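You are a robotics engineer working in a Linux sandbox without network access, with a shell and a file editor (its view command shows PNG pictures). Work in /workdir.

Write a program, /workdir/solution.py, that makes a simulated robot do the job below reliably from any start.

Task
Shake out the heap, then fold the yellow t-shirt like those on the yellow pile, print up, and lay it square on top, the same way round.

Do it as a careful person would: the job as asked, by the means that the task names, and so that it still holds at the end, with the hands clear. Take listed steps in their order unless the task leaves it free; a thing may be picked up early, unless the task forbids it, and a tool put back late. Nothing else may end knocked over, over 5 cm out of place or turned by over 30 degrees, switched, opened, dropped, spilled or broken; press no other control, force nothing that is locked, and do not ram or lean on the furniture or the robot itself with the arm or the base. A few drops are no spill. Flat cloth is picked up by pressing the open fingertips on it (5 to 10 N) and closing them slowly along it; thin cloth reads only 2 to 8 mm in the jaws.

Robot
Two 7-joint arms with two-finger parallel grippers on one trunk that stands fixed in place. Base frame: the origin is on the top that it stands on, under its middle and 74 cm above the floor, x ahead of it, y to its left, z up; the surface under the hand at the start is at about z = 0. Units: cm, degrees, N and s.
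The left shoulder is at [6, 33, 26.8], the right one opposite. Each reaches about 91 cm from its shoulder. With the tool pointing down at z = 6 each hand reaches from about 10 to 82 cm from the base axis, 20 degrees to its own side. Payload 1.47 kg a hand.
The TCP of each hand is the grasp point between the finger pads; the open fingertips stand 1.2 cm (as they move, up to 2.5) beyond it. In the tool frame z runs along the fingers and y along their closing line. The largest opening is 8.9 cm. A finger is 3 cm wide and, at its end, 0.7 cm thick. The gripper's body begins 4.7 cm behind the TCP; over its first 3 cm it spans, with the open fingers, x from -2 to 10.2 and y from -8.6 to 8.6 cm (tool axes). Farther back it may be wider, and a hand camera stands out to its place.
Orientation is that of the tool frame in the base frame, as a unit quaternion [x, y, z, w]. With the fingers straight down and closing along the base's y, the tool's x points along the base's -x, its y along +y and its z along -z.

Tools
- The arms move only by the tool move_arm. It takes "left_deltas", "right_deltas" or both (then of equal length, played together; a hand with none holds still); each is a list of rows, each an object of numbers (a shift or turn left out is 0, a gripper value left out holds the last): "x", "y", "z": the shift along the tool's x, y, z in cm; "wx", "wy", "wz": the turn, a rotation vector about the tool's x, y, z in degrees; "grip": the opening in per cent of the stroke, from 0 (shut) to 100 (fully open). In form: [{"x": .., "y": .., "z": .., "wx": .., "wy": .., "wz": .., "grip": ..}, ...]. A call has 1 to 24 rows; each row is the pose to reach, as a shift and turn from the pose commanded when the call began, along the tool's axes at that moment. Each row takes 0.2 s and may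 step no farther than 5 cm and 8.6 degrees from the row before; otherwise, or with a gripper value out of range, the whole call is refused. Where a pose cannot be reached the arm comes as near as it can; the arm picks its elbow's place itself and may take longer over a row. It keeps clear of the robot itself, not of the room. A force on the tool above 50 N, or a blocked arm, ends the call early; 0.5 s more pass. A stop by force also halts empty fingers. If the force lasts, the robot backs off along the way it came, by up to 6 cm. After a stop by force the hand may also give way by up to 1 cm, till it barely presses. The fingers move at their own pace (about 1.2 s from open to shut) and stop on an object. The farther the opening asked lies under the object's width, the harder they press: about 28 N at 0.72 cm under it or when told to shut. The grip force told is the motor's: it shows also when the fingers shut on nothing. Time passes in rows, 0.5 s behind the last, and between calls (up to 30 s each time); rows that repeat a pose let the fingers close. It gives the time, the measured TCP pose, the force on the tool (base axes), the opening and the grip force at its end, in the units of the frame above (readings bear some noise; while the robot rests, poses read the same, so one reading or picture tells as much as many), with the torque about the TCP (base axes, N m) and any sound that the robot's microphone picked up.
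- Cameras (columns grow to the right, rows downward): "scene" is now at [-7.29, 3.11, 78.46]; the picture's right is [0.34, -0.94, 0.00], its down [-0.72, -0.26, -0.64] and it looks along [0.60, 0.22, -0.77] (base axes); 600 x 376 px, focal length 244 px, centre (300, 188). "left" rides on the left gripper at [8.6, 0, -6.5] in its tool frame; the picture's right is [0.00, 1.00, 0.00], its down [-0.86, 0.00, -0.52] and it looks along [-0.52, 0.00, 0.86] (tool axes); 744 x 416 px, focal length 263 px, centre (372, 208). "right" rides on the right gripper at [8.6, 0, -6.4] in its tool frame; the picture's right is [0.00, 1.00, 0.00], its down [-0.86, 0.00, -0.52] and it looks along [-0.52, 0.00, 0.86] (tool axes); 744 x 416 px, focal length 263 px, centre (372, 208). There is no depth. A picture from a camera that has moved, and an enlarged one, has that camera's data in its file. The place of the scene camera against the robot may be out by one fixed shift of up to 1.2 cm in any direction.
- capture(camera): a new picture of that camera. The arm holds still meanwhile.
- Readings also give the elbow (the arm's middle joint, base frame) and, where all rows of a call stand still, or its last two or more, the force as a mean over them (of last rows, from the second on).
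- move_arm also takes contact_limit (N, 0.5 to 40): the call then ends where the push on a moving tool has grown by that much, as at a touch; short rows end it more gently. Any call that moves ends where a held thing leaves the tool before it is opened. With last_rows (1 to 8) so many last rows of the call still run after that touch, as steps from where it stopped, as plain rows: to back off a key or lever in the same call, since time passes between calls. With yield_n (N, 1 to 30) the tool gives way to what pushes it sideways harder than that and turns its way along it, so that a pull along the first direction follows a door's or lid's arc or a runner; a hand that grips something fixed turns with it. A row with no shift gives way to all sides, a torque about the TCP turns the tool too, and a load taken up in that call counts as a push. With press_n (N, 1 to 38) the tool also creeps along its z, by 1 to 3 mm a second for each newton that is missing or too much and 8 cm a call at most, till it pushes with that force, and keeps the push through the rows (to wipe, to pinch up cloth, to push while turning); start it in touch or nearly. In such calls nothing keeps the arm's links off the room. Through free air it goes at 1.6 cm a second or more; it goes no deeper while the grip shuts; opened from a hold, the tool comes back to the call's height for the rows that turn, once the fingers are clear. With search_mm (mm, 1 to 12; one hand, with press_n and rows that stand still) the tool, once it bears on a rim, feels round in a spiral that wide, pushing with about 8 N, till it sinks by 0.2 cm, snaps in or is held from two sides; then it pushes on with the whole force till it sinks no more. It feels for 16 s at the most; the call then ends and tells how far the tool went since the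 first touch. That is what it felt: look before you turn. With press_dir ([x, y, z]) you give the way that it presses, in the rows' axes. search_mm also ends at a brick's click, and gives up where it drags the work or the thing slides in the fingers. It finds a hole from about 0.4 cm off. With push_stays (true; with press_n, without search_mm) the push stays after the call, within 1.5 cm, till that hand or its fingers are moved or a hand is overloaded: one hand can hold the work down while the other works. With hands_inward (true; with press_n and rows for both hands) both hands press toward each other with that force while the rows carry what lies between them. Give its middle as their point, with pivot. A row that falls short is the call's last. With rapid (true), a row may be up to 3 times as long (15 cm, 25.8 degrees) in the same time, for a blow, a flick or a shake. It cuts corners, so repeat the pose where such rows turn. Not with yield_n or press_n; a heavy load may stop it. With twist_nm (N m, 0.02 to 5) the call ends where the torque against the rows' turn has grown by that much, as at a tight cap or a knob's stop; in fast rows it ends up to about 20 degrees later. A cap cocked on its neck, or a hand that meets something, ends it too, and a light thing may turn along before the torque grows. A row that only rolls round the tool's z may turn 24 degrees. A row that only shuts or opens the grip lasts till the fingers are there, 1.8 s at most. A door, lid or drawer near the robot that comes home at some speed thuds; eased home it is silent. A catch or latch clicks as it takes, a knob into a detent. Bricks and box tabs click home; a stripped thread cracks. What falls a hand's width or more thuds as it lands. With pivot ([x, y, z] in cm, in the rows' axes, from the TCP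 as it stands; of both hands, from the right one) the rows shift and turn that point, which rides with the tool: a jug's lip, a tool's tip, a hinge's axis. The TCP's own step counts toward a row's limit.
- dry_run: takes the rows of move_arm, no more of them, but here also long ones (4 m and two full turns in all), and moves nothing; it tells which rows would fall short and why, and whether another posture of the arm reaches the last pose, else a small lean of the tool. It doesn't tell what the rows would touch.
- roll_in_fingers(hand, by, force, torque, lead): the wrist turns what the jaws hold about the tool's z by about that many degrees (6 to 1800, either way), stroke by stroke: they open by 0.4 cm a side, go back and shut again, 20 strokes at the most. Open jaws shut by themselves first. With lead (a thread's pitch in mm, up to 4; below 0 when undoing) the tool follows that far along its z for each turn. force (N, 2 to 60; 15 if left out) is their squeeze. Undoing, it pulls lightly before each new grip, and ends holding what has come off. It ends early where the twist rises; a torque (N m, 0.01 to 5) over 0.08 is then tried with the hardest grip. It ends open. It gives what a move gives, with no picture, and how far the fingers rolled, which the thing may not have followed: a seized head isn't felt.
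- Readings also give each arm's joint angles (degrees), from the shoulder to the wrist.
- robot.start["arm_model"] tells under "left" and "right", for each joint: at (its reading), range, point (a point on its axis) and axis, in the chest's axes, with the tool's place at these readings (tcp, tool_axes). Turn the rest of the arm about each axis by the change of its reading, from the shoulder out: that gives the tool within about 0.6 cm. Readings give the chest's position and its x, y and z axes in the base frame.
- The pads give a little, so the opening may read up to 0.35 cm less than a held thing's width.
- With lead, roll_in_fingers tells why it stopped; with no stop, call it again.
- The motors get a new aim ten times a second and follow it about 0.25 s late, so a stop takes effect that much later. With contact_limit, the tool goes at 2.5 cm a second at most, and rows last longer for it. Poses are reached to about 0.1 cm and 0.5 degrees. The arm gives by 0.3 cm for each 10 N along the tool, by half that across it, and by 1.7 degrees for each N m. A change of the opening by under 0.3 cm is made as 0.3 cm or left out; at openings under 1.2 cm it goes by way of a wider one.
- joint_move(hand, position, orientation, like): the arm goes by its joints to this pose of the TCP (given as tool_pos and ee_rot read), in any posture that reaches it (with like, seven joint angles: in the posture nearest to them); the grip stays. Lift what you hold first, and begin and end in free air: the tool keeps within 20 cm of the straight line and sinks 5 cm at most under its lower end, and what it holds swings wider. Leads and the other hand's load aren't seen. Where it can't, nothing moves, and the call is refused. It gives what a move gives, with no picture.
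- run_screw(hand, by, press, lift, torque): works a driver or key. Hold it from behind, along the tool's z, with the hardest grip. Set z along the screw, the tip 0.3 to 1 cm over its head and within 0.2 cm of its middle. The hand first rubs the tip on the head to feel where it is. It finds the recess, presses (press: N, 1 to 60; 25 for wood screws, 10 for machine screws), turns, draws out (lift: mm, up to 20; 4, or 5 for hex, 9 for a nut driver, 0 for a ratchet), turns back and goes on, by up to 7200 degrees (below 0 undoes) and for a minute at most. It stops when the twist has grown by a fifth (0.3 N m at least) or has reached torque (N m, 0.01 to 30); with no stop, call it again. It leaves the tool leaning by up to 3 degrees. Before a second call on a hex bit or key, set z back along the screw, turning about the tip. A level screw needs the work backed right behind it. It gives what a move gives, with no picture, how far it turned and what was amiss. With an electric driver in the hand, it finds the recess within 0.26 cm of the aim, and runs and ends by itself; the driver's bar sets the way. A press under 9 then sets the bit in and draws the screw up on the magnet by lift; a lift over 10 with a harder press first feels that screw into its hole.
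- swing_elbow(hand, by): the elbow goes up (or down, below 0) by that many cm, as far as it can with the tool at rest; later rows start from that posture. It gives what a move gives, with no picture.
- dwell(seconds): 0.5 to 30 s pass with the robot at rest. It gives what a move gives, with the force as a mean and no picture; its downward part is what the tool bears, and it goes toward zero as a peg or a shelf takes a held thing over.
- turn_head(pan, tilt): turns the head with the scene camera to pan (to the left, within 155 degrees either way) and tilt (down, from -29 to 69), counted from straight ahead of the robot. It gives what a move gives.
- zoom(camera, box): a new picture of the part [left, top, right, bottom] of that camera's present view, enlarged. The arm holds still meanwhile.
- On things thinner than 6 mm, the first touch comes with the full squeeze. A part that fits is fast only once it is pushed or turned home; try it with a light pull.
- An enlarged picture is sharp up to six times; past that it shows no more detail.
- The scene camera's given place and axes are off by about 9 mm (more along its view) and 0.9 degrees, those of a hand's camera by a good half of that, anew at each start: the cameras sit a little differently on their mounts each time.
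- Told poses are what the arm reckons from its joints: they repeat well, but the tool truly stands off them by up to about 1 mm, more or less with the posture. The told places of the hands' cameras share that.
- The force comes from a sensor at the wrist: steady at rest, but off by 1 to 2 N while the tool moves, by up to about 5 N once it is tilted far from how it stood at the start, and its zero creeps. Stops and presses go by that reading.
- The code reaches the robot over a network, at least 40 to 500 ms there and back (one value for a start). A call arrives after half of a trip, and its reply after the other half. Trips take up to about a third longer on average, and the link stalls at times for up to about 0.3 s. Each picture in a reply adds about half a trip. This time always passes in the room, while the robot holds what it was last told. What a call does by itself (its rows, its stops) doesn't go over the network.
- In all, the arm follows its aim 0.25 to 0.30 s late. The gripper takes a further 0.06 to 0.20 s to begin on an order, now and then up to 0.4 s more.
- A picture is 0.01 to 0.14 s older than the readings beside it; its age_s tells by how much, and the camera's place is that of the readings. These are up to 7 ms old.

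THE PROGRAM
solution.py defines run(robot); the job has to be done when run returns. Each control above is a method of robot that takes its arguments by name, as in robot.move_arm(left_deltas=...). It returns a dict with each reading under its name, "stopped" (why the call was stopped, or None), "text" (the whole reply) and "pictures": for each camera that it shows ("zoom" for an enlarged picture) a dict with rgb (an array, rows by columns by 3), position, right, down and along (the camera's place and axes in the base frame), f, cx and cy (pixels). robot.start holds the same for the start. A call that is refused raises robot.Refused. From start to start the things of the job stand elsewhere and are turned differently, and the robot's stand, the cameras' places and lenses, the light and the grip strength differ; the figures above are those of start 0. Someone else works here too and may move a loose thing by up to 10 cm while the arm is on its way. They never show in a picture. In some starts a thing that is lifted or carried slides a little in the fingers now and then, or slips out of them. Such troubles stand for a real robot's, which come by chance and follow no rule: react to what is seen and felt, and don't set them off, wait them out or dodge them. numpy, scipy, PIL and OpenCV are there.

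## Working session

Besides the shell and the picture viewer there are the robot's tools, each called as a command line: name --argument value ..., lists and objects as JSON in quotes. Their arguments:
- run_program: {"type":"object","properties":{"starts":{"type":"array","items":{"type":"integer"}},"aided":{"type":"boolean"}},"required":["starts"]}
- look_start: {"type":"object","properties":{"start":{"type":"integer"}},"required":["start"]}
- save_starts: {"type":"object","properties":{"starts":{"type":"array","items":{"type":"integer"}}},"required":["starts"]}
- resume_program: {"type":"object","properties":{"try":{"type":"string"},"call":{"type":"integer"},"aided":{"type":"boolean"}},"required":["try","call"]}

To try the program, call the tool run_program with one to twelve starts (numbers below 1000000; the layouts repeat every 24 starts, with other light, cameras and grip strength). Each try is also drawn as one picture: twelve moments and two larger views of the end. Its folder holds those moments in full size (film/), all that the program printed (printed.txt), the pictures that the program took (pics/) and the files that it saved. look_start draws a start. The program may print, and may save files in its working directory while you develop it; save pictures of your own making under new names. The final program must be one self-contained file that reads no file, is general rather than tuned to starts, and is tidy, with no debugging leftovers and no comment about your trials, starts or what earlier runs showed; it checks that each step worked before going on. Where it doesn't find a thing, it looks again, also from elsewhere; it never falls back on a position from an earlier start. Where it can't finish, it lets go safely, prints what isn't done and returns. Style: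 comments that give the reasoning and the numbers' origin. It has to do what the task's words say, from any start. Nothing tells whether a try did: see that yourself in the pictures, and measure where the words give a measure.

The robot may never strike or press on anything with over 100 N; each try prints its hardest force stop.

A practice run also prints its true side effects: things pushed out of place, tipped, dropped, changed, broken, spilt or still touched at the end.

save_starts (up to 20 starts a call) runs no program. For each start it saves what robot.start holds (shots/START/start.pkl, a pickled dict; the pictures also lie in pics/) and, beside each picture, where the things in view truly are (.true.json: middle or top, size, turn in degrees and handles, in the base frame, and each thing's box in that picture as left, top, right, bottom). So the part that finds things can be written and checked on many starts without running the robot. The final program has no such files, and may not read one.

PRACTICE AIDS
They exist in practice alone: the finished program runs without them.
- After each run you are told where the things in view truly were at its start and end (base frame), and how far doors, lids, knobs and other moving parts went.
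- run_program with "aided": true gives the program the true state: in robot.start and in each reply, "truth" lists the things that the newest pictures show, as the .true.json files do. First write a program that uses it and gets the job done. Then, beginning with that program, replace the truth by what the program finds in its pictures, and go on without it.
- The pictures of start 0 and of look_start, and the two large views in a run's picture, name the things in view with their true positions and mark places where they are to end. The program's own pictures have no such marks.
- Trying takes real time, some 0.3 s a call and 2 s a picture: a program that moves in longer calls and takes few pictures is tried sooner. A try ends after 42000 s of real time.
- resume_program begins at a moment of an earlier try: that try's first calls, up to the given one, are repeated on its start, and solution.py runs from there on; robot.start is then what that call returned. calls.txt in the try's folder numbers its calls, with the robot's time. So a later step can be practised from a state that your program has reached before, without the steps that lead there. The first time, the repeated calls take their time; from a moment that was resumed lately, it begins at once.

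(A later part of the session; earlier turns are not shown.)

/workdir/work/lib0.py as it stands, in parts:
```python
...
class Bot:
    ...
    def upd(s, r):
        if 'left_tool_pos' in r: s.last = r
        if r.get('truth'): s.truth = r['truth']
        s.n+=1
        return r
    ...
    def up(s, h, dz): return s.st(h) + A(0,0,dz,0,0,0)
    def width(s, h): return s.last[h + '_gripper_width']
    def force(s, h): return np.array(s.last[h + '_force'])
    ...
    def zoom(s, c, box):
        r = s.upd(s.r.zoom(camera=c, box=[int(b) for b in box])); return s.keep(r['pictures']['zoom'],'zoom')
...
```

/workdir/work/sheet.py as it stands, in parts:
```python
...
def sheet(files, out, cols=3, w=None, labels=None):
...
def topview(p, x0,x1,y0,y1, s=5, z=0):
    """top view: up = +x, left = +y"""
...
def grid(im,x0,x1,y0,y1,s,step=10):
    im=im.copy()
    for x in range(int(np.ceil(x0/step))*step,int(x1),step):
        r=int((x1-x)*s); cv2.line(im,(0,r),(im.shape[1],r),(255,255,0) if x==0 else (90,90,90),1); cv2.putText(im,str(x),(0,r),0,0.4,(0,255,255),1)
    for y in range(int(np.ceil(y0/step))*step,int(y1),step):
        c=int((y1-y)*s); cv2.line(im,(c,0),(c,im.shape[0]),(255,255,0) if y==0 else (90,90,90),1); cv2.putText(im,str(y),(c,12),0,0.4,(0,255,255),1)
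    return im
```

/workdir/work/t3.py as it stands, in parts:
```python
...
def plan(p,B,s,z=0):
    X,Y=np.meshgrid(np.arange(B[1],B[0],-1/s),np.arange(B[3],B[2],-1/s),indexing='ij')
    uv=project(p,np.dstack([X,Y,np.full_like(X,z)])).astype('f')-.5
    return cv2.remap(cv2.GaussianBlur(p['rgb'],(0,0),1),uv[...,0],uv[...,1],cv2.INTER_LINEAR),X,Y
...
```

View /workdir/start0/pics/000_right.png

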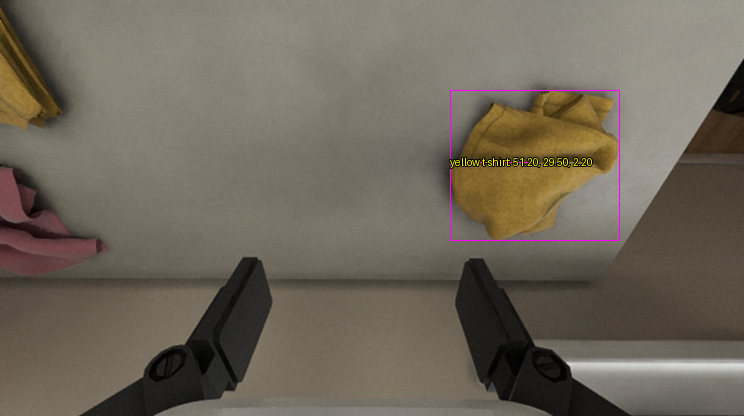

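```bash
cd /workdir
python3 - <<'EOF'
import pickle,glob,cv2,numpy as np,sys
sys.path.insert(0,'work')
from sheet import *
ims=[];L=[]
for d in sorted(glob.glob('runs/009_*')):
    f=sorted(glob.glob(d+'/p*zoom.pkl'))
    if not f: continue
    p=pickle.load(open(f[-1],'rb')); ims.append(p['rgb'][...,::-1]); L.append(d[-7:])
sheet(ims,'work/a.png',3,500,L)
EOF
cat runs/009_start5/printed.txt | cut -c1-220; cat runs/009_start5/calls.txt | cut -c1-100
```

```text
   truth [[40.5, 14.0, 0.3], [46.2, 16.4, 0.2], [48.5, 9.4, 0.1], [42.5, 27.7, 0.2]] neck [50.7, 18.9, 0.2] open 0.22 top 6.5
[1 t=3.3 r=10] over: l [45.9, 16.0, 25.0] w=3.99 F=[0.2, -0.2, -0.2] r [30.0, -24.0, 35.0] w=4.03 F=[-0.2, -0.2, 0.0]
tip [56.51751709 17.85441208] [-0.91399137 -0.40573364] 0.2588996763754045
[3 t=5.1 r=41] low: l [55.1, 17.1, 3.3] w=4.03 F=[0.0, 0.0, 2.0] r [30.0, -24.0, 35.0] w=4.03 F=[-0.1, -0.2, 0.1]
[4 t=7.8 r=172] pinch1: l [55.1, 17.0, 3.1] w=0.45 F=[-1.1, -1.2, 6.6] r [30.0, -24.0, 35.0] w=4.03 F=[0.0, -0.1, 0.1]
[5 t=11.6 r=303] lift: l [34.2, -8.5, 61.5] w=0.38 F=[0.3, -0.2, 0.1] r [26.0, -36.1, 35.1] w=4.03 F=[0.1, -0.1, 0.0]
   truth [[31.4, -8.0, 19.4], [33.9, -14.8, 15.6], [39.8, -7.3, 31.0], [30.8, -11.4, 43.7]] neck [35.1, -7.7, 56.0] open 0.11 top 61.0
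[8 t=17.8 r=494] laid: l [34.2, 40.0, 12.2] w=0.38 F=[0.1, -0.1, 0.4] r [33.9, 0.0, 27.9] w=4.03 F=[-0.2, -0.2, -0.2]
   truth [[28.8, 10.8, 0.1], [37.7, 3.1, 0.2], [30.5, 22.9, 0.1], [29.1, 25.8, 4.7]] neck [31.5, 39.0, 6.4] open 0.4 top 11.1
tip [37.78946414  2.10730956] [0.45985425 0.88799441]
[11 t=21.9 r=635] pinch2: l [34.2, 40.1, 12.1] w=0.38 F=[-0.1, 0.0, -0.1] r [38.5, 3.5, 2.7] w=0.32 F=[-0.9, -0.8, 7.8]
   truth [[28.8, 10.8, 0.1], [38.4, 3.5, 0.3], [30.5, 22.9, 0.1], [29.1, 25.9, 4.7]] neck [31.4, 39.0, 6.3] open 0.39 top 11.0
[13 t=27.4 r=784] lift: l [30.0, 43.9, 35.0] w=3.99 F=[-0.1, 0.1, 0.0] r [34.0, 18.2, 63.5] w=0.32 F=[-0.2, 0.3, -0.7]
   truth [[41.7, 21.9, 34.9], [34.9, 19.8, 61.7], [40.7, 23.0, 29.9], [25.6, 20.7, 13.4]] neck [40.4, 26.4, 20.0] open 0.14 top 63.7
[15 t=31.6 r=894] laid: l [34.1, 20.0, 28.0] w=3.99 F=[-0.2, -0.1, -0.3] r [34.1, -28.0, 12.1] w=0.32 F=[-0.2, 0.1, -0.3]
   truth [[36.2, -15.7, 0.1], [34.0, -28.1, 9.5], [40.9, -5.2, 0.1], [24.3, 5.8, 0.1]] neck [38.7, 6.7, 0.2] open 0.38 top 10.7
tip [37.98730315 13.7641671 ] [-0.13299333 -0.99111693]
[18 t=35.1 r=1003] pinch3: l [38.0, 12.0, 2.9] w=0.38 F=[-0.9, -1.2, 6.8] r [34.1, -28.0, 12.1] w=0.32 F=[-0.1, 0.4, -0.4]
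   truth [[36.2, -15.7, 0.2], [34.0, -28.0, 9.6], [41.6, -4.5, 0.1], [24.3, 5.9, 0.1]] neck [37.5, 8.3, 0.2] open 0.39 top 10.7
span 41.2599151719923
[19 t=38.0 r=1088] up: l [35.8, 20.6, 44.8] w=0.35 F=[0.3, -0.3, -0.4] r [36.1, -20.5, 44.9] w=0.32 F=[-0.1, 0.4, -0.4]
[20 t=38.9 r=1113] stretch 43.8: l [36.0, 21.9, 45.0] w=0.35 F=[0.0, -1.4, -0.3] r [36.0, -21.9, 45.0] w=0.32 F=[-0.3, 1.1, -0.3]
[21 t=39.7 r=1135] stretch 46.3: l [36.0, 23.0, 45.0] w=0.38 F=[-0.1, -2.8, -0.3] r [36.0, -23.2, 45.0] w=0.32 F=[-0.1, 2.6, -0.5]
   truth [[32.1, -8.3, 22.2], [36.0, -23.2, 42.4], [38.4, 0.7, 21.2], [32.0, 23.6, 29.6]] neck [37.2, 20.4, 37.1] open 0.21 top 44.0
   truth [[54.8, -8.7, 12.9], [50.0, -22.7, 32.3], [57.5, 0.9, 11.2], [45.8, 23.7, 19.4]] neck [51.8, 20.2, 27.1] open 0.26 top 33.8
[25 t=46.7 r=1331] flaps: l [21.9, 22.7, 6.0] w=0.35 F=[-0.2, -1.7, 0.2] r [22.0, -22.7, 6.0] w=0.32 F=[0.0, 1.8, -0.2]
   truth [[35.1, -9.3, 0.2], [22.0, -22.8, 3.4], [41.4, 0.3, 0.5], [26.1, 22.4, 1.3]] neck [27.0, 20.6, 0.9] open 0.47 top 4.9
1 3.3 s move_arm
2 3.4 s capture
3 5.1 s move_arm
4 7.8 s move_arm
5 11.6 s move_arm
6 12.9 s turn_head
7 13.1 s capture
8 17.8 s move_arm
9 17.9 s capture
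10 19.6 s move_arm
11 21.9 s move_arm
12 24.2 s move_arm
13 27.4 s move_arm
14 27.5 s capture
15 31.6 s move_arm
16 31.7 s capture
17 33.3 s move_arm
18 35.1 s move_arm
19 38.0 s move_arm
20 38.9 s move_arm
21 39.7 s move_arm
22 39.8 s capture
23 41.8 s move_arm
24 41.9 s capture
25 46.7 s move_arm
26 48.0 s turn_head
27 48.1 s capture
28 48.3 s zoom
```

View /workdir/work/a.png

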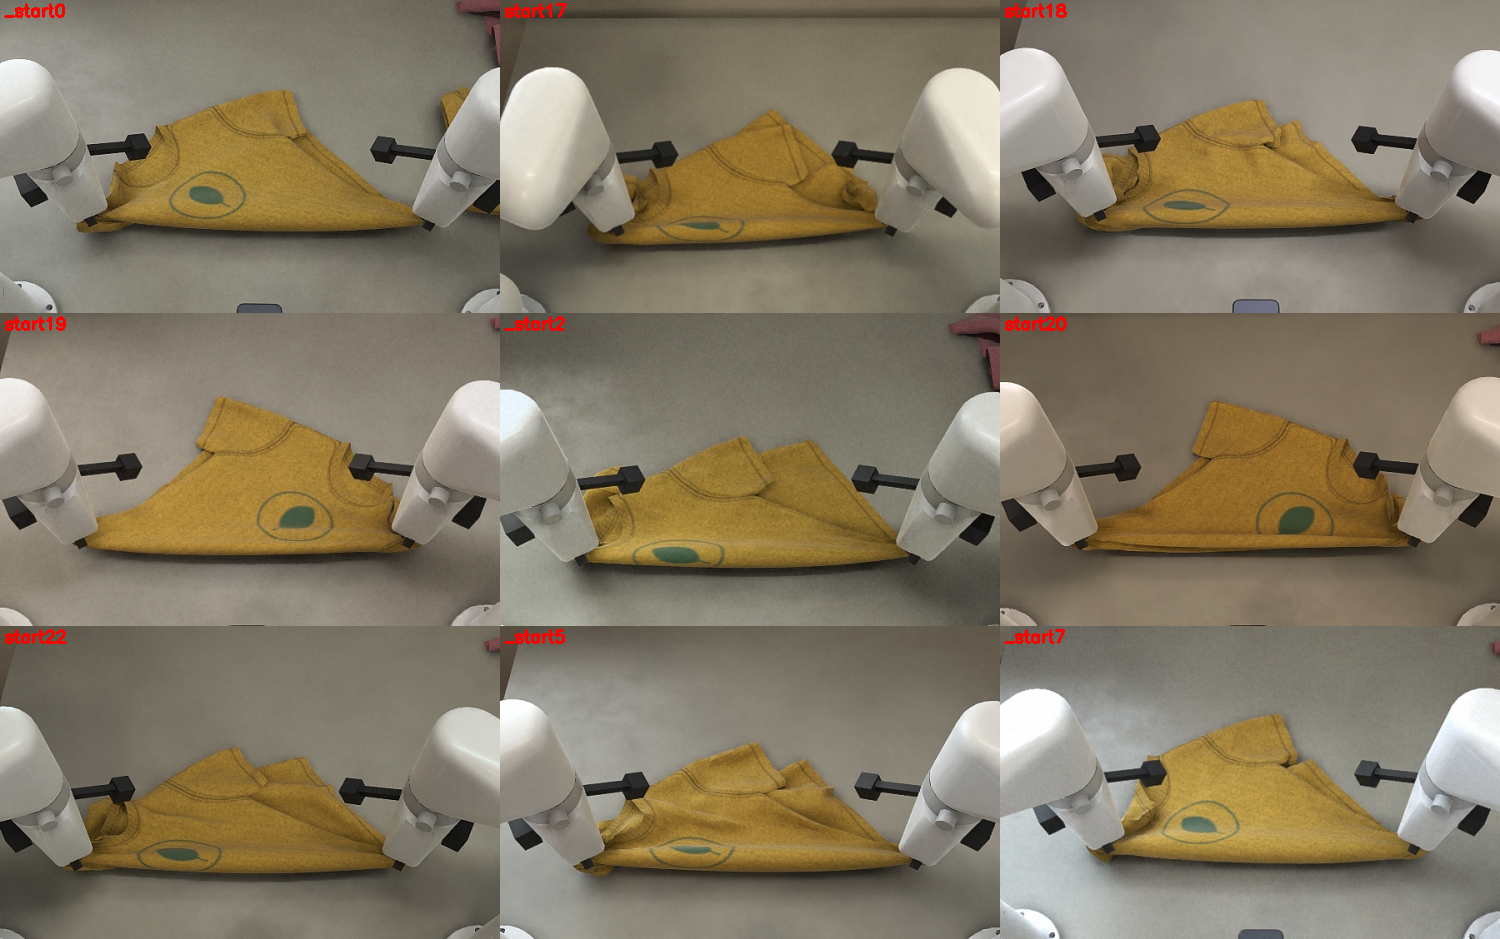

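```bash
cd /workdir; python3 - <<'EOF'
import pickle,glob,json,numpy as np,re
out={}
for f in glob.glob('runs/00[456]*/survey.pkl'):
    s=int(re.search(r'start(\d+)',f).group(1)); d=pickle.load(open(f,'rb'))
    out[s]=d
d=out[3]; print(type(d), len(d)); 
x=d[0] if isinstance(d,list) else d
print(type(x), x.keys() if hasattr(x,'keys') else [type(y) for y in x])
def walk(o,acc):
    if isinstance(o,dict):
        if 'name' in o: acc.append(o)
        else:
            for v in o.values(): walk(v,acc)
    elif isinstance(o,(list,tuple)):
        for v in o: walk(v,acc)
for s in sorted(out):
    acc=[]; walk(out[s],acc)
    for f in glob.glob(f'shots/{s}/pics/*.true.json')+glob.glob(f'shots/{s}/*.true.json'): walk(json.load(open(f)),acc)
    if s==3: print({a['name']:{k:v for k,v in a.items() if 'box' not in k} for a in acc})
    P=[a for a in acc if 'folded' in a['name']]; K=[a for a in acc if 'pink' in a['name']]; T=[a for a in acc if a['name']=='yellow t-shirt']
    print(s, sorted({(tuple(a['centre']),a.get('turn',a.get('yaw'))) for a in P},key=lambda t:-t[0][2])[:1], K[0]['centre'] if K else None, T[0]['centre'] if T else None)
EOF
```

```text
<class 'list'> 3
<class 'dict'> dict_keys(['position', 'right', 'down', 'along', 'f', 'cx', 'cy', 'age_s', 'rgb'])
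0 [] None [51.2, 29.5, 2.2]
1 [] None [43.6, -3.6, 2.2]
2 [] None [51.6, 27.2, 2.2]
{'yellow t-shirt': {'name': 'yellow t-shirt', 'centre': [43.6, 5.2, 2.2], 'corners': [[47.7, 17.4, 0.5], [34.5, 11.7, 1.5], [37.2, -1.9, 1.7], [53.4, 0.0, 1.1]], 'top_z': 6.5, 'own_corners': [[38.4, 7.0, 0.3], [44.3, 5.3, 0.2], [41.6, -1.6, 0.1], [48.5, 16.5, 0.2]], 'lies_open': 0.22, 'neck': [49.3, 4.5, 0.2]}}
3 [] None [43.6, 5.2, 2.2]
4 [] None [48.1, -4.7, 2.2]
5 [] None [45.8, 15.9, 2.2]
6 [] None [46.5, 0.1, 2.2]
7 [] None [47.3, 28.1, 2.2]
8 [] None [47.4, 11.3, 2.2]
9 [] None [48.8, 0.5, 2.2]
10 [] None [46.3, -3.6, 2.2]
11 [] None [52.1, 34.9, 2.2]
12 [] None [44.3, 8.7, 2.2]
13 [] None [37.4, 29.2, 2.2]
14 [] None [47.9, 12.3, 2.2]
15 [] None [43.1, -6.6, 2.2]
16 [] None [38.4, 22.8, 2.2]
17 [] None [41.3, 20.7, 2.2]
18 [] None [47.0, 16.0, 2.2]
19 [] None [45.9, 18.8, 2.2]
20 [] None [39.7, 24.8, 2.2]
21 [] None [44.4, -4.0, 2.2]
22 [] None [47.5, 19.0, 2.2]
23 [] None [37.8, 2.5, 2.2]
```

```bash
cd /workdir; grep -h -i "folded\|pink" runs/005_start3/printed.txt | head -3 | cut -c1-400; cat > work/t6.py <<'EOF'
import glob,pickle,re,sys
sys.path.insert(0,'work'); from sheet import *
exec(open('src/a_geo.py').read()+open('src/b_see.py').read())
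R=pickle.load(open('work/rooms.pkl','rb'))
ims=[];L=[]
for f in sorted(glob.glob('runs/00[456]*/survey.pkl'),key=lambda f:int(re.search(r'start(\d+)',f).group(1))):
    s=int(re.search(r'start(\d+)',f).group(1)); d=pickle.load(open(f,'rb'))
    st=pickle.load(open(f'shots/{s}/start.pkl','rb'))
    pics=[p for p in d if isinstance(p,dict) and 'rgb' in p]+[st['pictures']['scene']]
    best=None
    for p in pics:
        im,w=topview(p,-55,75,-90,50,2.3,z=3)
        if best is None: best=[im,w]
        else:
            m=w>best[1]; best[0][m]=im[m]; best[1]=np.maximum(w,best[1])
    im=cv2.convertScaleAbs(best[0],alpha=1.4)
    ims.append(grid(im,-55,75,-90,50,2.3,20)); L.append(s)
sheet(ims,'work/a.png',6,None,L)
EOF
python3 work/t6.py
```

```text
(no output)
```

View /workdir/work/a.png

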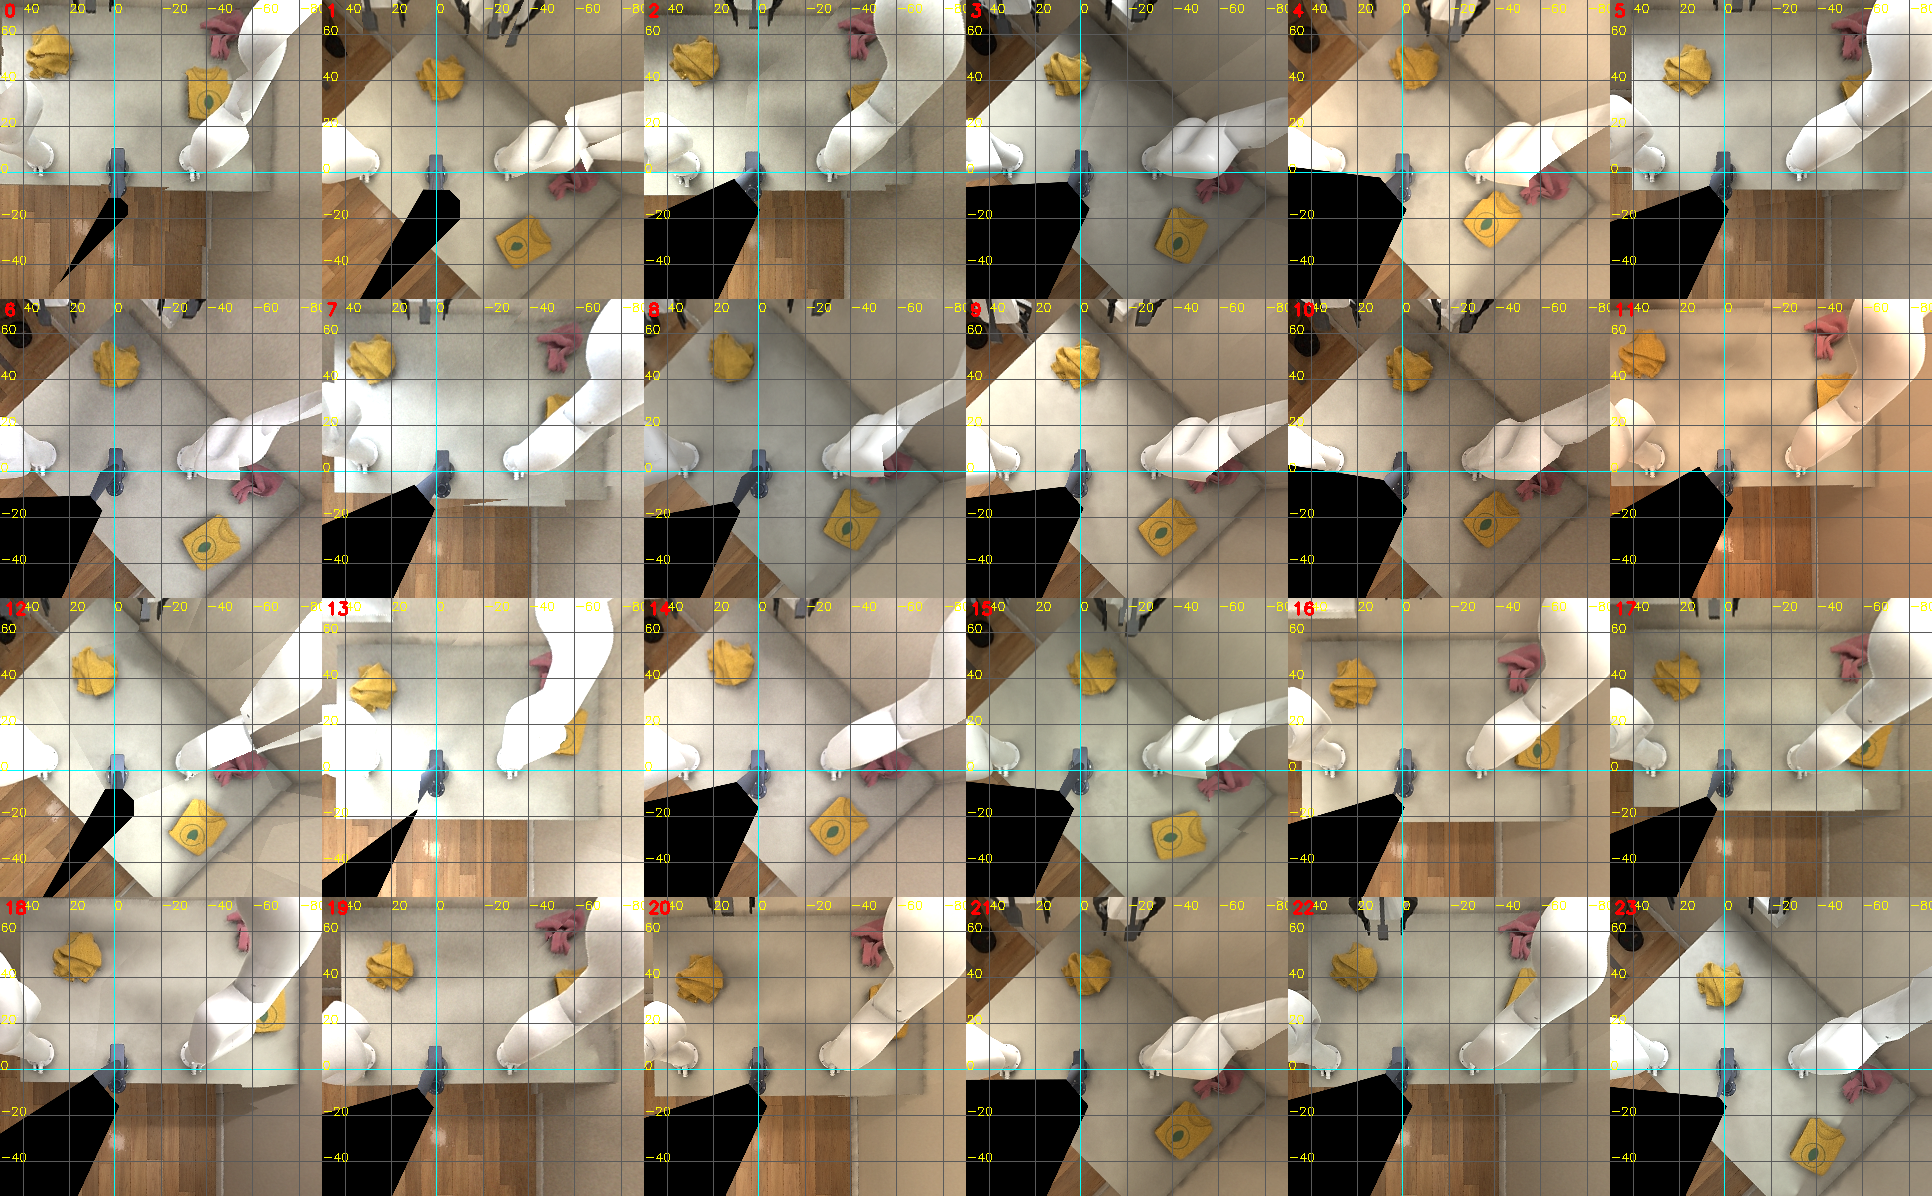

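```bash
cd /workdir; cat > src/a_geo.py <<'EOF'
from itertools import product

import cv2
import numpy as np
from scipy import ndimage
from scipy.spatial.transform import Rotation

LEFT, RIGHT = "left", "right"
HANDS = (LEFT, RIGHT)
OTHER = {LEFT: RIGHT, RIGHT: LEFT}
SIDE = {LEFT: 1, RIGHT: -1}
SHOULDER = {LEFT: np.array([6.0, 33.0, 26.8]), RIGHT: np.array([6.0, -33.0, 26.8])}
UP = np.array([0.0, 0.0, 1.0])


class Trouble(Exception):
    """A step did not work; the text says what was seen or felt."""


# ------------------------------------------------------------------ geometry

def vec(*values):
    return np.array(values, float)


def norm(v):
    return np.linalg.norm(v, axis=-1)


def unit(v):
    v = np.asarray(v, float)
    return v / np.maximum(norm(v), 1e-9)[..., None]


def wrap(angle, half=180.0):
    return (angle + half) % (2 * half) - half


def heading(v):
    return np.degrees(np.arctan2(v[..., 1], v[..., 0]))


def along(angle):
    return np.stack([np.cos(np.radians(angle)), np.sin(np.radians(angle))], -1)


def lattice(first, second):
    return np.stack(np.meshgrid(first, second, indexing="ij"), -1).astype(float)


def at_height(points, z):
    points = np.asarray(points, float)[..., :2]
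    return np.concatenate([points, np.broadcast_to(z, points.shape[:-1])[..., None]], -1)


def subdivide(path, parts):
    """Cuts each leg of a path (its last axis but one) into equal parts."""
    t = np.arange(parts)[:, None] / parts
    legs = path[..., :-1, None, :] * (1 - t) + path[..., 1:, None, :] * t
    return np.concatenate([legs.reshape(path.shape[:-2] + (-1, path.shape[-1])), path[..., -1:, :]], -2)


class Frame:
    """A place on the table. Local points are (across, ahead), with an optional height."""

    def __init__(self, origin, angle):
        self.origin, self.angle = np.asarray(origin, float), angle
        self.axes = np.array([along(angle - 90), along(angle)])

    def world(self, points):
        points = np.array(points, float)
        points[..., :2] = self.origin + points[..., :2] @ self.axes
        return points

    def local(self, points):
        return (np.asarray(points)[..., :2] - self.origin) @ self.axes.T


def bearing(hand, point):
    """The heading from the shoulder. It runs on through the inner side and past the back,
    as the arm goes there between the mast and its own base, away from the walls."""
    inward = -60 * SIDE[hand]
    return inward + wrap(heading(np.asarray(point)[..., :2] - SHOULDER[hand][:2]) - inward)


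# A pose is [x, y, z, yaw, lean_x, lean_y]: yaw is the heading of the tool's x (the
# camera's side), lean is the way and the angle by which the fingers leave the vertical.
# Yaw is kept within 180 degrees of the hand's bearing from its shoulder, so that a
# straight blend of two poses never winds the last joint through its stop.

def pose(hand, xy, z, yaw=None, lean=(0.0, 0.0)):
    out = bearing(hand, xy)
    return np.r_[xy[:2], z, out if yaw is None else out + wrap(yaw - out), lean]


def raised(poses, dz):
    return poses + vec(0, 0, dz, 0, 0, 0)


def shifted(poses, shift):
    return poses + np.r_[shift, 0, 0, 0, 0]


def tool_axes(poses):
    poses = np.asarray(poses)
    tilt = np.stack([poses[..., 5], -poses[..., 4], 0 * poses[..., 4]], -1).reshape(-1, 3)
    c, s = along(poses[..., 3]).reshape(-1, 2).T
    upright = np.array([[c, s, 0 * c], [s, -c, 0 * c], [0 * c, 0 * c, 0 * c - 1]]).transpose(2, 0, 1)
    return (Rotation.from_rotvec(tilt, degrees=True).as_matrix() @ upright).reshape(poses.shape[:-1] + (3, 3))


def pose_of(hand, position, axes):
    lean = unit(axes[:2, 2]) * np.degrees(np.arccos(np.clip(-axes[2, 2], -1, 1)))
    x = Rotation.from_rotvec([-lean[1], lean[0], 0], degrees=True).apply(axes[:, 0])
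    return pose(hand, position, position[2], heading(x), lean)


# The hand as balls (tool x, y, z, radius): fingertips, linkage, body, camera, cable block,
# wrist. Sizes are from the robot's description and its pictures, with the jaws half open.
HAND_BALLS = np.array([
    [0, 2, 0.8, 1.5], [0, -2, 0.8, 1.5], [0, 4.2, -5.5, 2.4], [0, -4.2, -5.5, 2.4],
    [0, 2, -10, 4], [0, -2, -10, 4], [8.6, 0, -7, 2.4], [5.5, 0, -12, 2.2], [-5.5, 0, -13, 2.6],
    [0, 0, -17, 5.0], [0, 0, -24.7, 5.2]])
# From arm_model: upper arm, forearm, the wrist's side step, and wrist to TCP.
UPPER_ARM, FOREARM, WRIST_STEP, HAND_LENGTH = 29.8, 35.1, 7.6, 24.7
ARM_RADII = vec(6, 5.5, 5.5, 7, 7)
RADII = np.r_[HAND_BALLS[:, 3], ARM_RADII]


def wrist_of(hand, poses):
    """The forearm's end, the normal of the arm's plane, and the margin to the ends of its reach."""
    lean = np.radians(norm(poses[..., 4:]))[..., None]
    z = np.concatenate([unit(poses[..., 4:]) * np.sin(lean), -np.cos(lean)], -1)
    flange = poses[..., :3] - HAND_LENGTH * z
    side = at_height(along(bearing(hand, flange) + 90), 0.0)
    wrist = flange - WRIST_STEP * unit(np.cross(z, side))
    span = norm(wrist - SHOULDER[hand])
    # The elbow's range lets the wrist come no nearer to the shoulder than 13.5 cm. A wrist
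    # right over the shoulder would spin the first joint, so 8 cm are kept from there.
    off_axis = norm(flange[..., :2] - SHOULDER[hand][:2]) - 8
    return wrist, side, np.min([span - 13.5, UPPER_ARM + FOREARM - 1 - span, off_axis], 0)


def within_reach(hand, poses):
    """Leans the tool from or toward the shoulder as little as brings the wrist into reach."""
    leans = np.array(sorted(range(-20, 51, 5), key=abs), float)
    tries = np.repeat(poses[..., None, :], len(leans), -2)
    tries[..., 4:] += along(bearing(hand, poses))[..., None, :] * leans[:, None]
    first = np.argmax(np.minimum(wrist_of(hand, tries)[2], 2.5), -1)
    return np.take_along_axis(tries, first[..., None, None], -2)[..., 0, :]


def arm_balls(hand, poses):
    """The middles of balls round hand and arm, with the elbow up."""
    balls = poses[..., None, :3] + HAND_BALLS[:, :3] @ np.swapaxes(tool_axes(poses), -1, -2)
    wrist, side, _ = wrist_of(hand, poses)
    shoulder = SHOULDER[hand]
    span = np.clip(norm(wrist - shoulder), 8, UPPER_ARM + FOREARM - 0.01)[..., None]
    ahead = (UPPER_ARM ** 2 - FOREARM ** 2 + span ** 2) / (2 * span)
    line = unit(wrist - shoulder)
    elbow = shoulder + ahead * line + np.sqrt(UPPER_ARM ** 2 - ahead ** 2) * unit(np.cross(line, side))
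    arm = np.stack([wrist, (2 * wrist + elbow) / 3, (wrist + 2 * elbow) / 3, elbow, (elbow + shoulder) / 2], -2)
    return np.concatenate([balls, arm], -2)


def gaps_between(left_paths, right_paths):
    """The least gap between the arms, for each pairing of a left path with a right one."""
    a = np.moveaxis(arm_balls(LEFT, left_paths), 1, 0).astype(np.float32)
    b = np.moveaxis(arm_balls(RIGHT, right_paths), 1, 0).astype(np.float32)
    steps, balls = len(a), len(RADII)
    a, b = a.reshape(steps, -1, 3), b.reshape(steps, -1, 3)
    squares = (a * a).sum(-1)[:, :, None] + (b * b).sum(-1)[:, None] - 2 * a @ b.transpose(0, 2, 1)
    nearest = np.sqrt(np.maximum(squares.min(0), 0)).reshape(len(left_paths), balls, len(right_paths), balls)
    return (nearest - RADII[:, None, None] - RADII).min((1, 3))


def post_gap(points, centre, radius, top):
    return np.hypot(np.maximum(norm(points[..., :2] - centre[:2]) - radius, 0), np.maximum(points[..., 2] - top, 0))


class Room:
    """The table top as a rectangle: u runs to the long wall, v along it to the open end."""

    # Triangulated in the pictures: the walls stand 1 cm behind the top, and the window sill
    # juts 5 cm over it, 15 to 19 cm up, along the last 31 cm before the open end.
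    WALL_GAP, SILL_DEPTH, SILL_LENGTH, SILL_Z = 0.7, 5.0, 31.0, (15.0, 19.0)

    def __init__(self, angle, low, high):
        self.angle, self.low, self.high = angle, vec(*low), vec(*high)
        self.axes = np.array([along(angle), along(angle + 90)])

    def inside(self, points):
        """How far points are from the nearest edge of the top (negative: beyond it)."""
        uv = np.asarray(points)[..., :2] @ self.axes.T
        return np.minimum(uv - self.low, self.high - uv).min(-1)

    def free(self, points):
        """How far table points are from an edge and from the feet of the robot."""
        feet = [norm(points[..., :2] - SHOULDER[h][:2]) - 6.5 for h in HANDS]
        return np.min(feet + [norm(points[..., :2] - vec(2, 0)) - 6, self.inside(points)], 0)

    def gaps(self, hand, points):
        """How far points are from the walls, the sill, the mast and the other arm's base."""
        u, v = np.moveaxis(points[..., :2] @ self.axes.T, -1, 0)
        z = points[..., 2]
        sill = norm(np.maximum(np.stack([self.high[0] - self.SILL_DEPTH - u, self.high[1] - self.SILL_LENGTH - v,
                                         np.maximum(self.SILL_Z[0] - z, z - self.SILL_Z[1])], -1), 0))
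        return np.min([self.high[0] + self.WALL_GAP - u, v - self.low[1] + self.WALL_GAP, sill,
                       post_gap(points, SHOULDER[OTHER[hand]], 8, 36),
                       post_gap(points, vec(0, 0), 2.5, 90), post_gap(points, vec(3, 0), 4.5, 10)], 0)

    def clearance(self, hand, poses, load=None):
        """The least room that hand and arm have at these poses, reach and joint stop included.
        A load is a set of balls (across the jaws, depth under the TCP, radius)."""
        balls = arm_balls(hand, poses)
        own = post_gap(balls, SHOULDER[hand], 6, 34)
        own[..., -3:] = 99
        wind = (170 - abs(poses[..., 3] - bearing(hand, poses))) / 4
        rooms = [(np.minimum(self.gaps(hand, balls), own) - RADII).min(-1), wrist_of(hand, poses)[2], wind]
        for across, depth, radius in () if load is None else load:
            ball = at_height(poses[..., :2] + across * along(poses[..., 3]), poses[..., 2] - depth)
            rooms.append(np.minimum(self.gaps(hand, ball), post_gap(ball, SHOULDER[hand], 6, 34)) - radius)
        return np.min(rooms, 0)


EOF
cat > src/c_arm.py <<'EOF'


# -------------------------------------------------------------------- motion

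ENOUGH = 3.0    # more clearance than this earns nothing: the room is known to about 2 cm
TOO_TIGHT = -0.5  # the balls stand out of the real arm by at least this much
TIP = 2.6       # height of the TCP when nearly shut fingertips touch the table
HOVER = 12.0    # from here a hand camera sees 9 cm all round the coming grip
AJAR = 45       # per cent: 4 cm between the fingertips


def best_together(choices):
    """Picks one path a hand. choices: hand -> (paths, clearances, costs).
    Returns the paths, their clearance, and their worth."""
    kept = {}
    for hand, (paths, rooms, costs) in choices.items():
        order = np.argsort(costs - np.minimum(rooms, ENOUGH) - 4 * np.minimum(rooms, 1))[:24]
        kept[hand] = paths[order], rooms[order], costs[order]
    if len(kept) == 2:
        (left, left_room, left_cost), (right, right_room, right_cost) = kept[LEFT], kept[RIGHT]
        rooms = np.minimum(np.minimum.outer(left_room, right_room), gaps_between(left, right))
        costs = np.add.outer(left_cost, right_cost)
    else:
        (_, rooms, costs), = kept.values()
    worth = np.minimum(rooms, ENOUGH) + 4 * np.minimum(rooms - 1, 0) - costs
    pick = np.unravel_index(np.argmax(worth), worth.shape)
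    return {hand: kept[hand][0][i] for hand, i in zip(sorted(kept), pick)}, rooms[pick], worth[pick]


def ways_to_work(room, hand, points, closing, slack, roll=0.0):
    """The ways to pinch at the first point and carry on through the others, with the jaws
    closing along the given headings or up to slack degrees off them. The tool may tip
    about the closing line, which keeps both fingertips on the table; roll is a further lean."""
    points = np.asarray(points, float)
    yaws = np.broadcast_to(closing, len(points)) + 90.0
    yaws = yaws - 180 * np.round(np.mean(yaws - bearing(hand, points)) / 180)
    kinds = np.array(list(product((-180, 0, 180), np.arange(-slack, slack + 1, 15), (0, -10, 10, -20, 20))), float)
    yaws = yaws + kinds[:, :1] + kinds[:, 1:2]
    usable = abs(yaws - bearing(hand, points)).max(1) < 185
    kinds, yaws = kinds[usable], yaws[usable]
    if not len(kinds):
        raise Trouble("the wrist cannot turn that far")
    paths = np.concatenate([np.broadcast_to(points, yaws.shape + (3,)), yaws[..., None],
                            kinds[:, 2, None, None] * along(yaws) + roll], -1)
    paths[:, 1:] = within_reach(hand, paths[:, 1:])
    paths = subdivide(paths, 2)
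    return paths, room.clearance(hand, paths).min(-1), abs(kinds[:, 1]) / 50 + (kinds[:, 2] / 14) ** 2


def plan_work(room, works, hands=None):
    """Shares one or two works (arguments of ways_to_work) out to the hands.
    Returns hand -> path, the hands in the order of the works, the clearance and the worth."""
    orders = [hands] if hands else [HANDS[:len(works)], HANDS[::-1][:len(works)]]
    plans = []
    for order in orders:
        paths, clear, worth = best_together({h: ways_to_work(room, h, *w) for h, w in zip(order, works)})
        plans.append(({hand: path[::2] for hand, path in paths.items()}, order, clear, worth))
    return max(plans, key=lambda plan: plan[3])


def ways_to_travel(room, hand, start, goal, load=None):
    """Paths through free air: straight or round the shoulder, level or over a rise."""
    t = np.linspace(0, 1, 17)[:, None]
    swell = np.minimum(1, 4 * np.minimum(t, 1 - t))[:, 0]
    straight = start + t * (goal - start)
    ends, centre = np.array([start, goal]), SHOULDER[hand][:2]
    angles = np.interp(t[:, 0], (0, 1), bearing(hand, ends))
    radii = np.interp(t[:, 0], (0, 1), norm(ends[:, :2] - centre))
    paths = []
    for radius, rise in product((None, 0, 17, 20, 23, 28, 36), (0, 22, 32, 42)):
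        path = straight.copy()
        if radius is not None:
            path[:, :2] = centre + along(angles) * (radii + swell * (radius - radii) * (radius > 0))[:, None]
        path[:, 2] += swell * np.maximum(rise - path[:, 2], 0)
        paths.append(path)
    paths = np.array(paths)
    paths[:, 1:-1] = within_reach(hand, paths[:, 1:-1])
    lengths = norm(np.diff(paths[..., :3], axis=1)).sum(1)
    return paths, room.clearance(hand, paths[:, 1:-1], load).min(-1), lengths / 40


class Arms:
    """Moves the arms and keeps the newest readings."""

    def __init__(self, robot, room):
        self.robot, self.room, self.last = robot, room, robot.start

    def call(self, control, **arguments):
        reply = getattr(self.robot, control)(**arguments)
        if "left_tool_pos" in reply:
            self.last = reply
        return reply

    def reading(self, hand, name):
        return np.array(self.last[f"{hand}_{name}"], float)

    def axes(self, hand):
        return Rotation.from_quat(self.reading(hand, "ee_rot")).as_matrix()

    def pose(self, hand):
        return pose_of(hand, self.reading(hand, "tool_pos"), self.axes(hand))

    def holds(self, hand):
        """Empty jaws read 0; two layers of this cloth read 0.2 cm and more."""
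        return 0.1 < self.reading(hand, "gripper_width") < 2.2

    def play(self, tracks, grips=None, **options):
        """Runs hand -> poses, one a row. grips: hand -> an opening, or one for each row."""
        count = len(next(iter(tracks.values())))
        for first in range(0, count, 24):
            arguments, fast = dict(options), False
            for hand, track in tracks.items():
                part, axes = track[first:first + 24], self.axes(hand)
                turns = Rotation.from_matrix(axes.T @ tool_axes(part))
                rows = np.c_[(part[:, :3] - self.reading(hand, "tool_pos")) @ axes, turns.as_rotvec(degrees=True)]
                steps = np.diff(rows, axis=0, prepend=0)
                fast = fast or norm(steps[:, :3]).max() > 4.7 or norm(steps[:, 3:]).max() > 8.2
                rows = [dict(zip(("x", "y", "z", "wx", "wy", "wz"), row.tolist())) for row in rows]
                if grips and hand in grips:
                    for row, grip in zip(rows, np.broadcast_to(np.array(grips[hand], float), count)[first:]):
                        if not np.isnan(grip):
                            row["grip"] = float(grip)
                arguments[hand + "_deltas"] = rows
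            if fast:
                arguments["rapid"] = True
            stopped = self.call("move_arm", **arguments)["stopped"]
            if stopped:
                raise Trouble(f"a move was stopped: {stopped}")

    def paced(self, paths, step, turn=None, starts=None):
        """Rows along hand -> path, evenly spaced by at most step cm and turn degrees."""
        turn = turn or (7.5 if step < 4.7 else 22.0)
        fine, effort = {}, 1e-6
        for hand, path in paths.items():
            fine[hand] = subdivide(np.vstack([starts[hand] if starts else self.pose(hand), path]), 6)
            turns = Rotation.from_matrix(tool_axes(fine[hand]))
            effort = np.max(np.broadcast_arrays(effort, norm(np.diff(fine[hand][:, :3], axis=0)) / step,
                                                np.degrees((turns[:-1].inv() * turns[1:]).magnitude()) / turn), 0)
        spent = np.r_[0, np.cumsum(effort)]
        marks = np.linspace(0, spent[-1], int(np.ceil(spent[-1])) + 1)[1:]
        return {hand: np.stack([np.interp(marks, spent, c) for c in path.T], -1) for hand, path in fine.items()}

    def follow(self, paths, step=4.5, turn=None, grips=None):
        self.play(self.paced(paths, step, turn), grips)
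        for hand, path in paths.items():
            if norm(self.pose(hand)[:3] - np.atleast_2d(path)[-1, :3]) > 2:
                raise Trouble(f"the {hand} arm fell short")

    def travel(self, goals, grip=None, load=None):
        """Takes one hand or both to their goals by the roomiest way, slower where it is tight."""
        choices = {h: ways_to_travel(self.room, h, self.pose(h), goals[h], load) if h in goals
                   else (np.tile(self.pose(h), (1, 17, 1)), vec(99), vec(0)) for h in HANDS}
        paths, clear, _ = best_together(choices)
        if clear < TOO_TIGHT:
            raise Trouble("no clear way for the arms")
        step = 4.5 if load is not None else float(np.clip(3 * clear, 4.5, 10))
        self.follow({h: paths[h][1:] for h in goals}, step, 12.0 if load is not None else 22.0,
                    None if grip is None else dict.fromkeys(goals, grip))

    def rest_pose(self, hand):
        """Ahead of its shoulder and high, the arm hides nothing of the table's middle."""
        spots = np.array([pose(hand, SHOULDER[hand][:2] + 23 * along(-SIDE[hand] * a), 32) for a in (0, 10, 20, 30)])
        return spots[np.argmax(np.minimum(self.room.clearance(hand, spots), ENOUGH + 1))]

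    def park(self, hands=HANDS):
        self.travel({hand: self.rest_pose(hand) for hand in hands}, AJAR)

    def pinch(self, grips, floor=0.0, draws=None):
        """Sets the open fingertips on the cloth at hand -> pose, presses with 7 N and shuts them.
        With draws (hand -> shift) the hand slides meanwhile, so that one finger stays put."""
        self.follow({h: np.r_[p[:2], floor + TIP + 1.2, p[3:]] for h, p in grips.items()}, 3.0)
        rows = {}
        for hand in grips:
            rows[hand + "_deltas"] = [{}, {"grip": 0.0}]
            if draws:
                x, y, z = np.r_[draws[hand], 0] @ self.axes(hand)
                opening = self.reading(hand, "gripper_width") / 0.089
                rows[hand + "_deltas"] = [{}] + [
                    {"x": x * t, "y": y * t, "z": z * t, "grip": float(opening * (1 - t))} for t in (0.25, 0.5, 0.75, 1, 1, 1)]
        self.call("move_arm", press_n=7, **rows)
        self.check_hold(grips)

    def check_hold(self, hands):
        for hand in hands:
            if not self.holds(hand):
                raise Trouble(f"the {hand} hand holds no cloth")

    def let_go(self, hands, opening=AJAR):
        """Opens where the hands are, then draws them straight up out of the cloth."""
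        rise = vec(0.1, 0.2, 0.3, 0.5, 2.0, 5.0, 9.0)
        self.play({h: self.pose(h) + np.outer(rise, vec(0, 0, 1, 0, 0, 0)) for h in hands}, dict.fromkeys(hands, opening))
EOF
python3 - <<'EOF'
import pickle,cv2,numpy as np
# a closer look at the pile as the hand camera saw it
import glob
for s in (0,5,11,22):
    d=pickle.load(open(f'/workdir/shots/{s}/start.pkl','rb')); print(s,list(d.keys())[:30] if s==0 else '', d['right_tool_pos'], d['left_tool_pos'], d['head pan, tilt'], np.round(d['pictures']['scene']['position'],1))
for s in (1,3,8,12,15,23):
    d=pickle.load(open(f'/workdir/shots/{s}/start.pkl','rb')); print(s, d['right_tool_pos'], d['left_tool_pos'], d['right_ee_rot'], d['right_joint angles'],d['left_joint angles'], d['head pan, tilt'], np.round(d['pictures']['scene']['position'],1))
EOF
ls runs/005_start3 runs/005_start3/pics; cat runs/005_start3/printed.txt | cut -c1-300
```

```text
0 ['stopped', 'text', 'clock', 'left_tool_pos', 'left_ee_rot', 'left_force', 'left_wrist_torque', 'left_gripper_width', 'left_grip_force', 'left_joint angles', 'left_elbow', 'right_tool_pos', 'right_ee_rot', 'right_force', 'right_wrist_torque', 'right_gripper_width', 'right_grip_force', 'right_joint angles', 'right_elbow', 'chest position', 'chest axes', 'head pan, tilt', 'pictures', 'arm_model'] [45.48, 8.31, 27.37] [38.86, 51.0, 34.33] [19.7, 50.3] [-7.3  3.1 78.5]
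5  [46.28, -0.73, 28.3] [45.63, 46.09, 35.35] [20.1, 54.3] [-7.8  3.  77.8]
11  [46.26, 1.25, 31.15] [34.74, 49.89, 36.24] [29.5, 49.2] [-7.8  4.6 78.6]
22  [38.95, 4.32, 29.51] [43.63, 46.91, 27.51] [15.3, 53.3] [-7.4  2.3 78. ]
1 [35.47, -16.69, 31.95] [36.91, 13.05, 34.56] [0.0, 1.0, -0.001, 0.001] [61.5, -31.3, -24.7, 127.8, -12.9, 81.4, -138.1] [43.9, -21.6, -8.9, 118.7, -3.3, 82.7, -143.9] [-1.3, 55.7] [-7.5 -0.2 77.6]
3 [37.36, -11.8, 34.37] [35.38, 16.89, 33.14] [0.001, 1.0, 0.001, 0.0] [56.6, -20.7, -18.5, 117.4, -6.3, 82.3, -139.7] [63.8, -31.9, -26.1, 125.8, -13.6, 83.7, -137.2] [2.9, 55.5] [-7.4  0.4 77.7]
8 [44.32, -13.34, 27.14] [38.29, 26.02, 29.15] [-0.001, 1.0, 0.0, 0.0] [55.8, -10.0, -26.7, 119.4, -4.8, 69.7, -148.9] [59.4, -37.8, -35.8, 132.7, -21.4, 80.1, -146.6] [10.3, 53.4] [-7.3  1.6 78. ]
12 [45.08, -10.43, 25.83] [38.79, 25.25, 33.88] [-0.001, 1.0, 0.0, 0.0] [26.3, -4.6, 3.6, 117.0, 0.3, 67.5, -150.3] [47.1, -31.1, -25.1, 124.3, -12.7, 84.5, -153.5] [29.9, 49.7] [-7.9  4.6 78.6]
15 [37.27, -11.97, 30.19] [43.69, 24.59, 30.45] [-0.001, 1.0, 0.0, 0.0] [55.1, -21.0, -17.9, 124.6, -6.6, 75.6, -140.1] [71.8, -29.3, -47.4, 121.7, -21.6, 79.8, -147.7] [-5.8, 55.6] [-7.5 -0.9 77.6]
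23 [44.49, -12.91, 27.73] [41.66, 20.17, 31.68] [0.001, 1.0, -0.001, 0.0] [48.0, -8.8, -19.1, 117.8, -3.1, 70.6, -149.8] [54.9, -22.7, -28.9, 121.6, -11.0, 78.9, -149.9] [-5.6, 59.7] [-8.1 -0.8 77. ]
runs/005_start3:
calls.txt
film
film.png
pics
printed.txt
solution.py
survey.pkl

runs/005_start3/pics:
000_left.json
000_left.png
000_right.json
000_right.png
000_scene.json
000_scene.png
002_scene.json
002_scene.png
004_scene.json
004_scene.png
```

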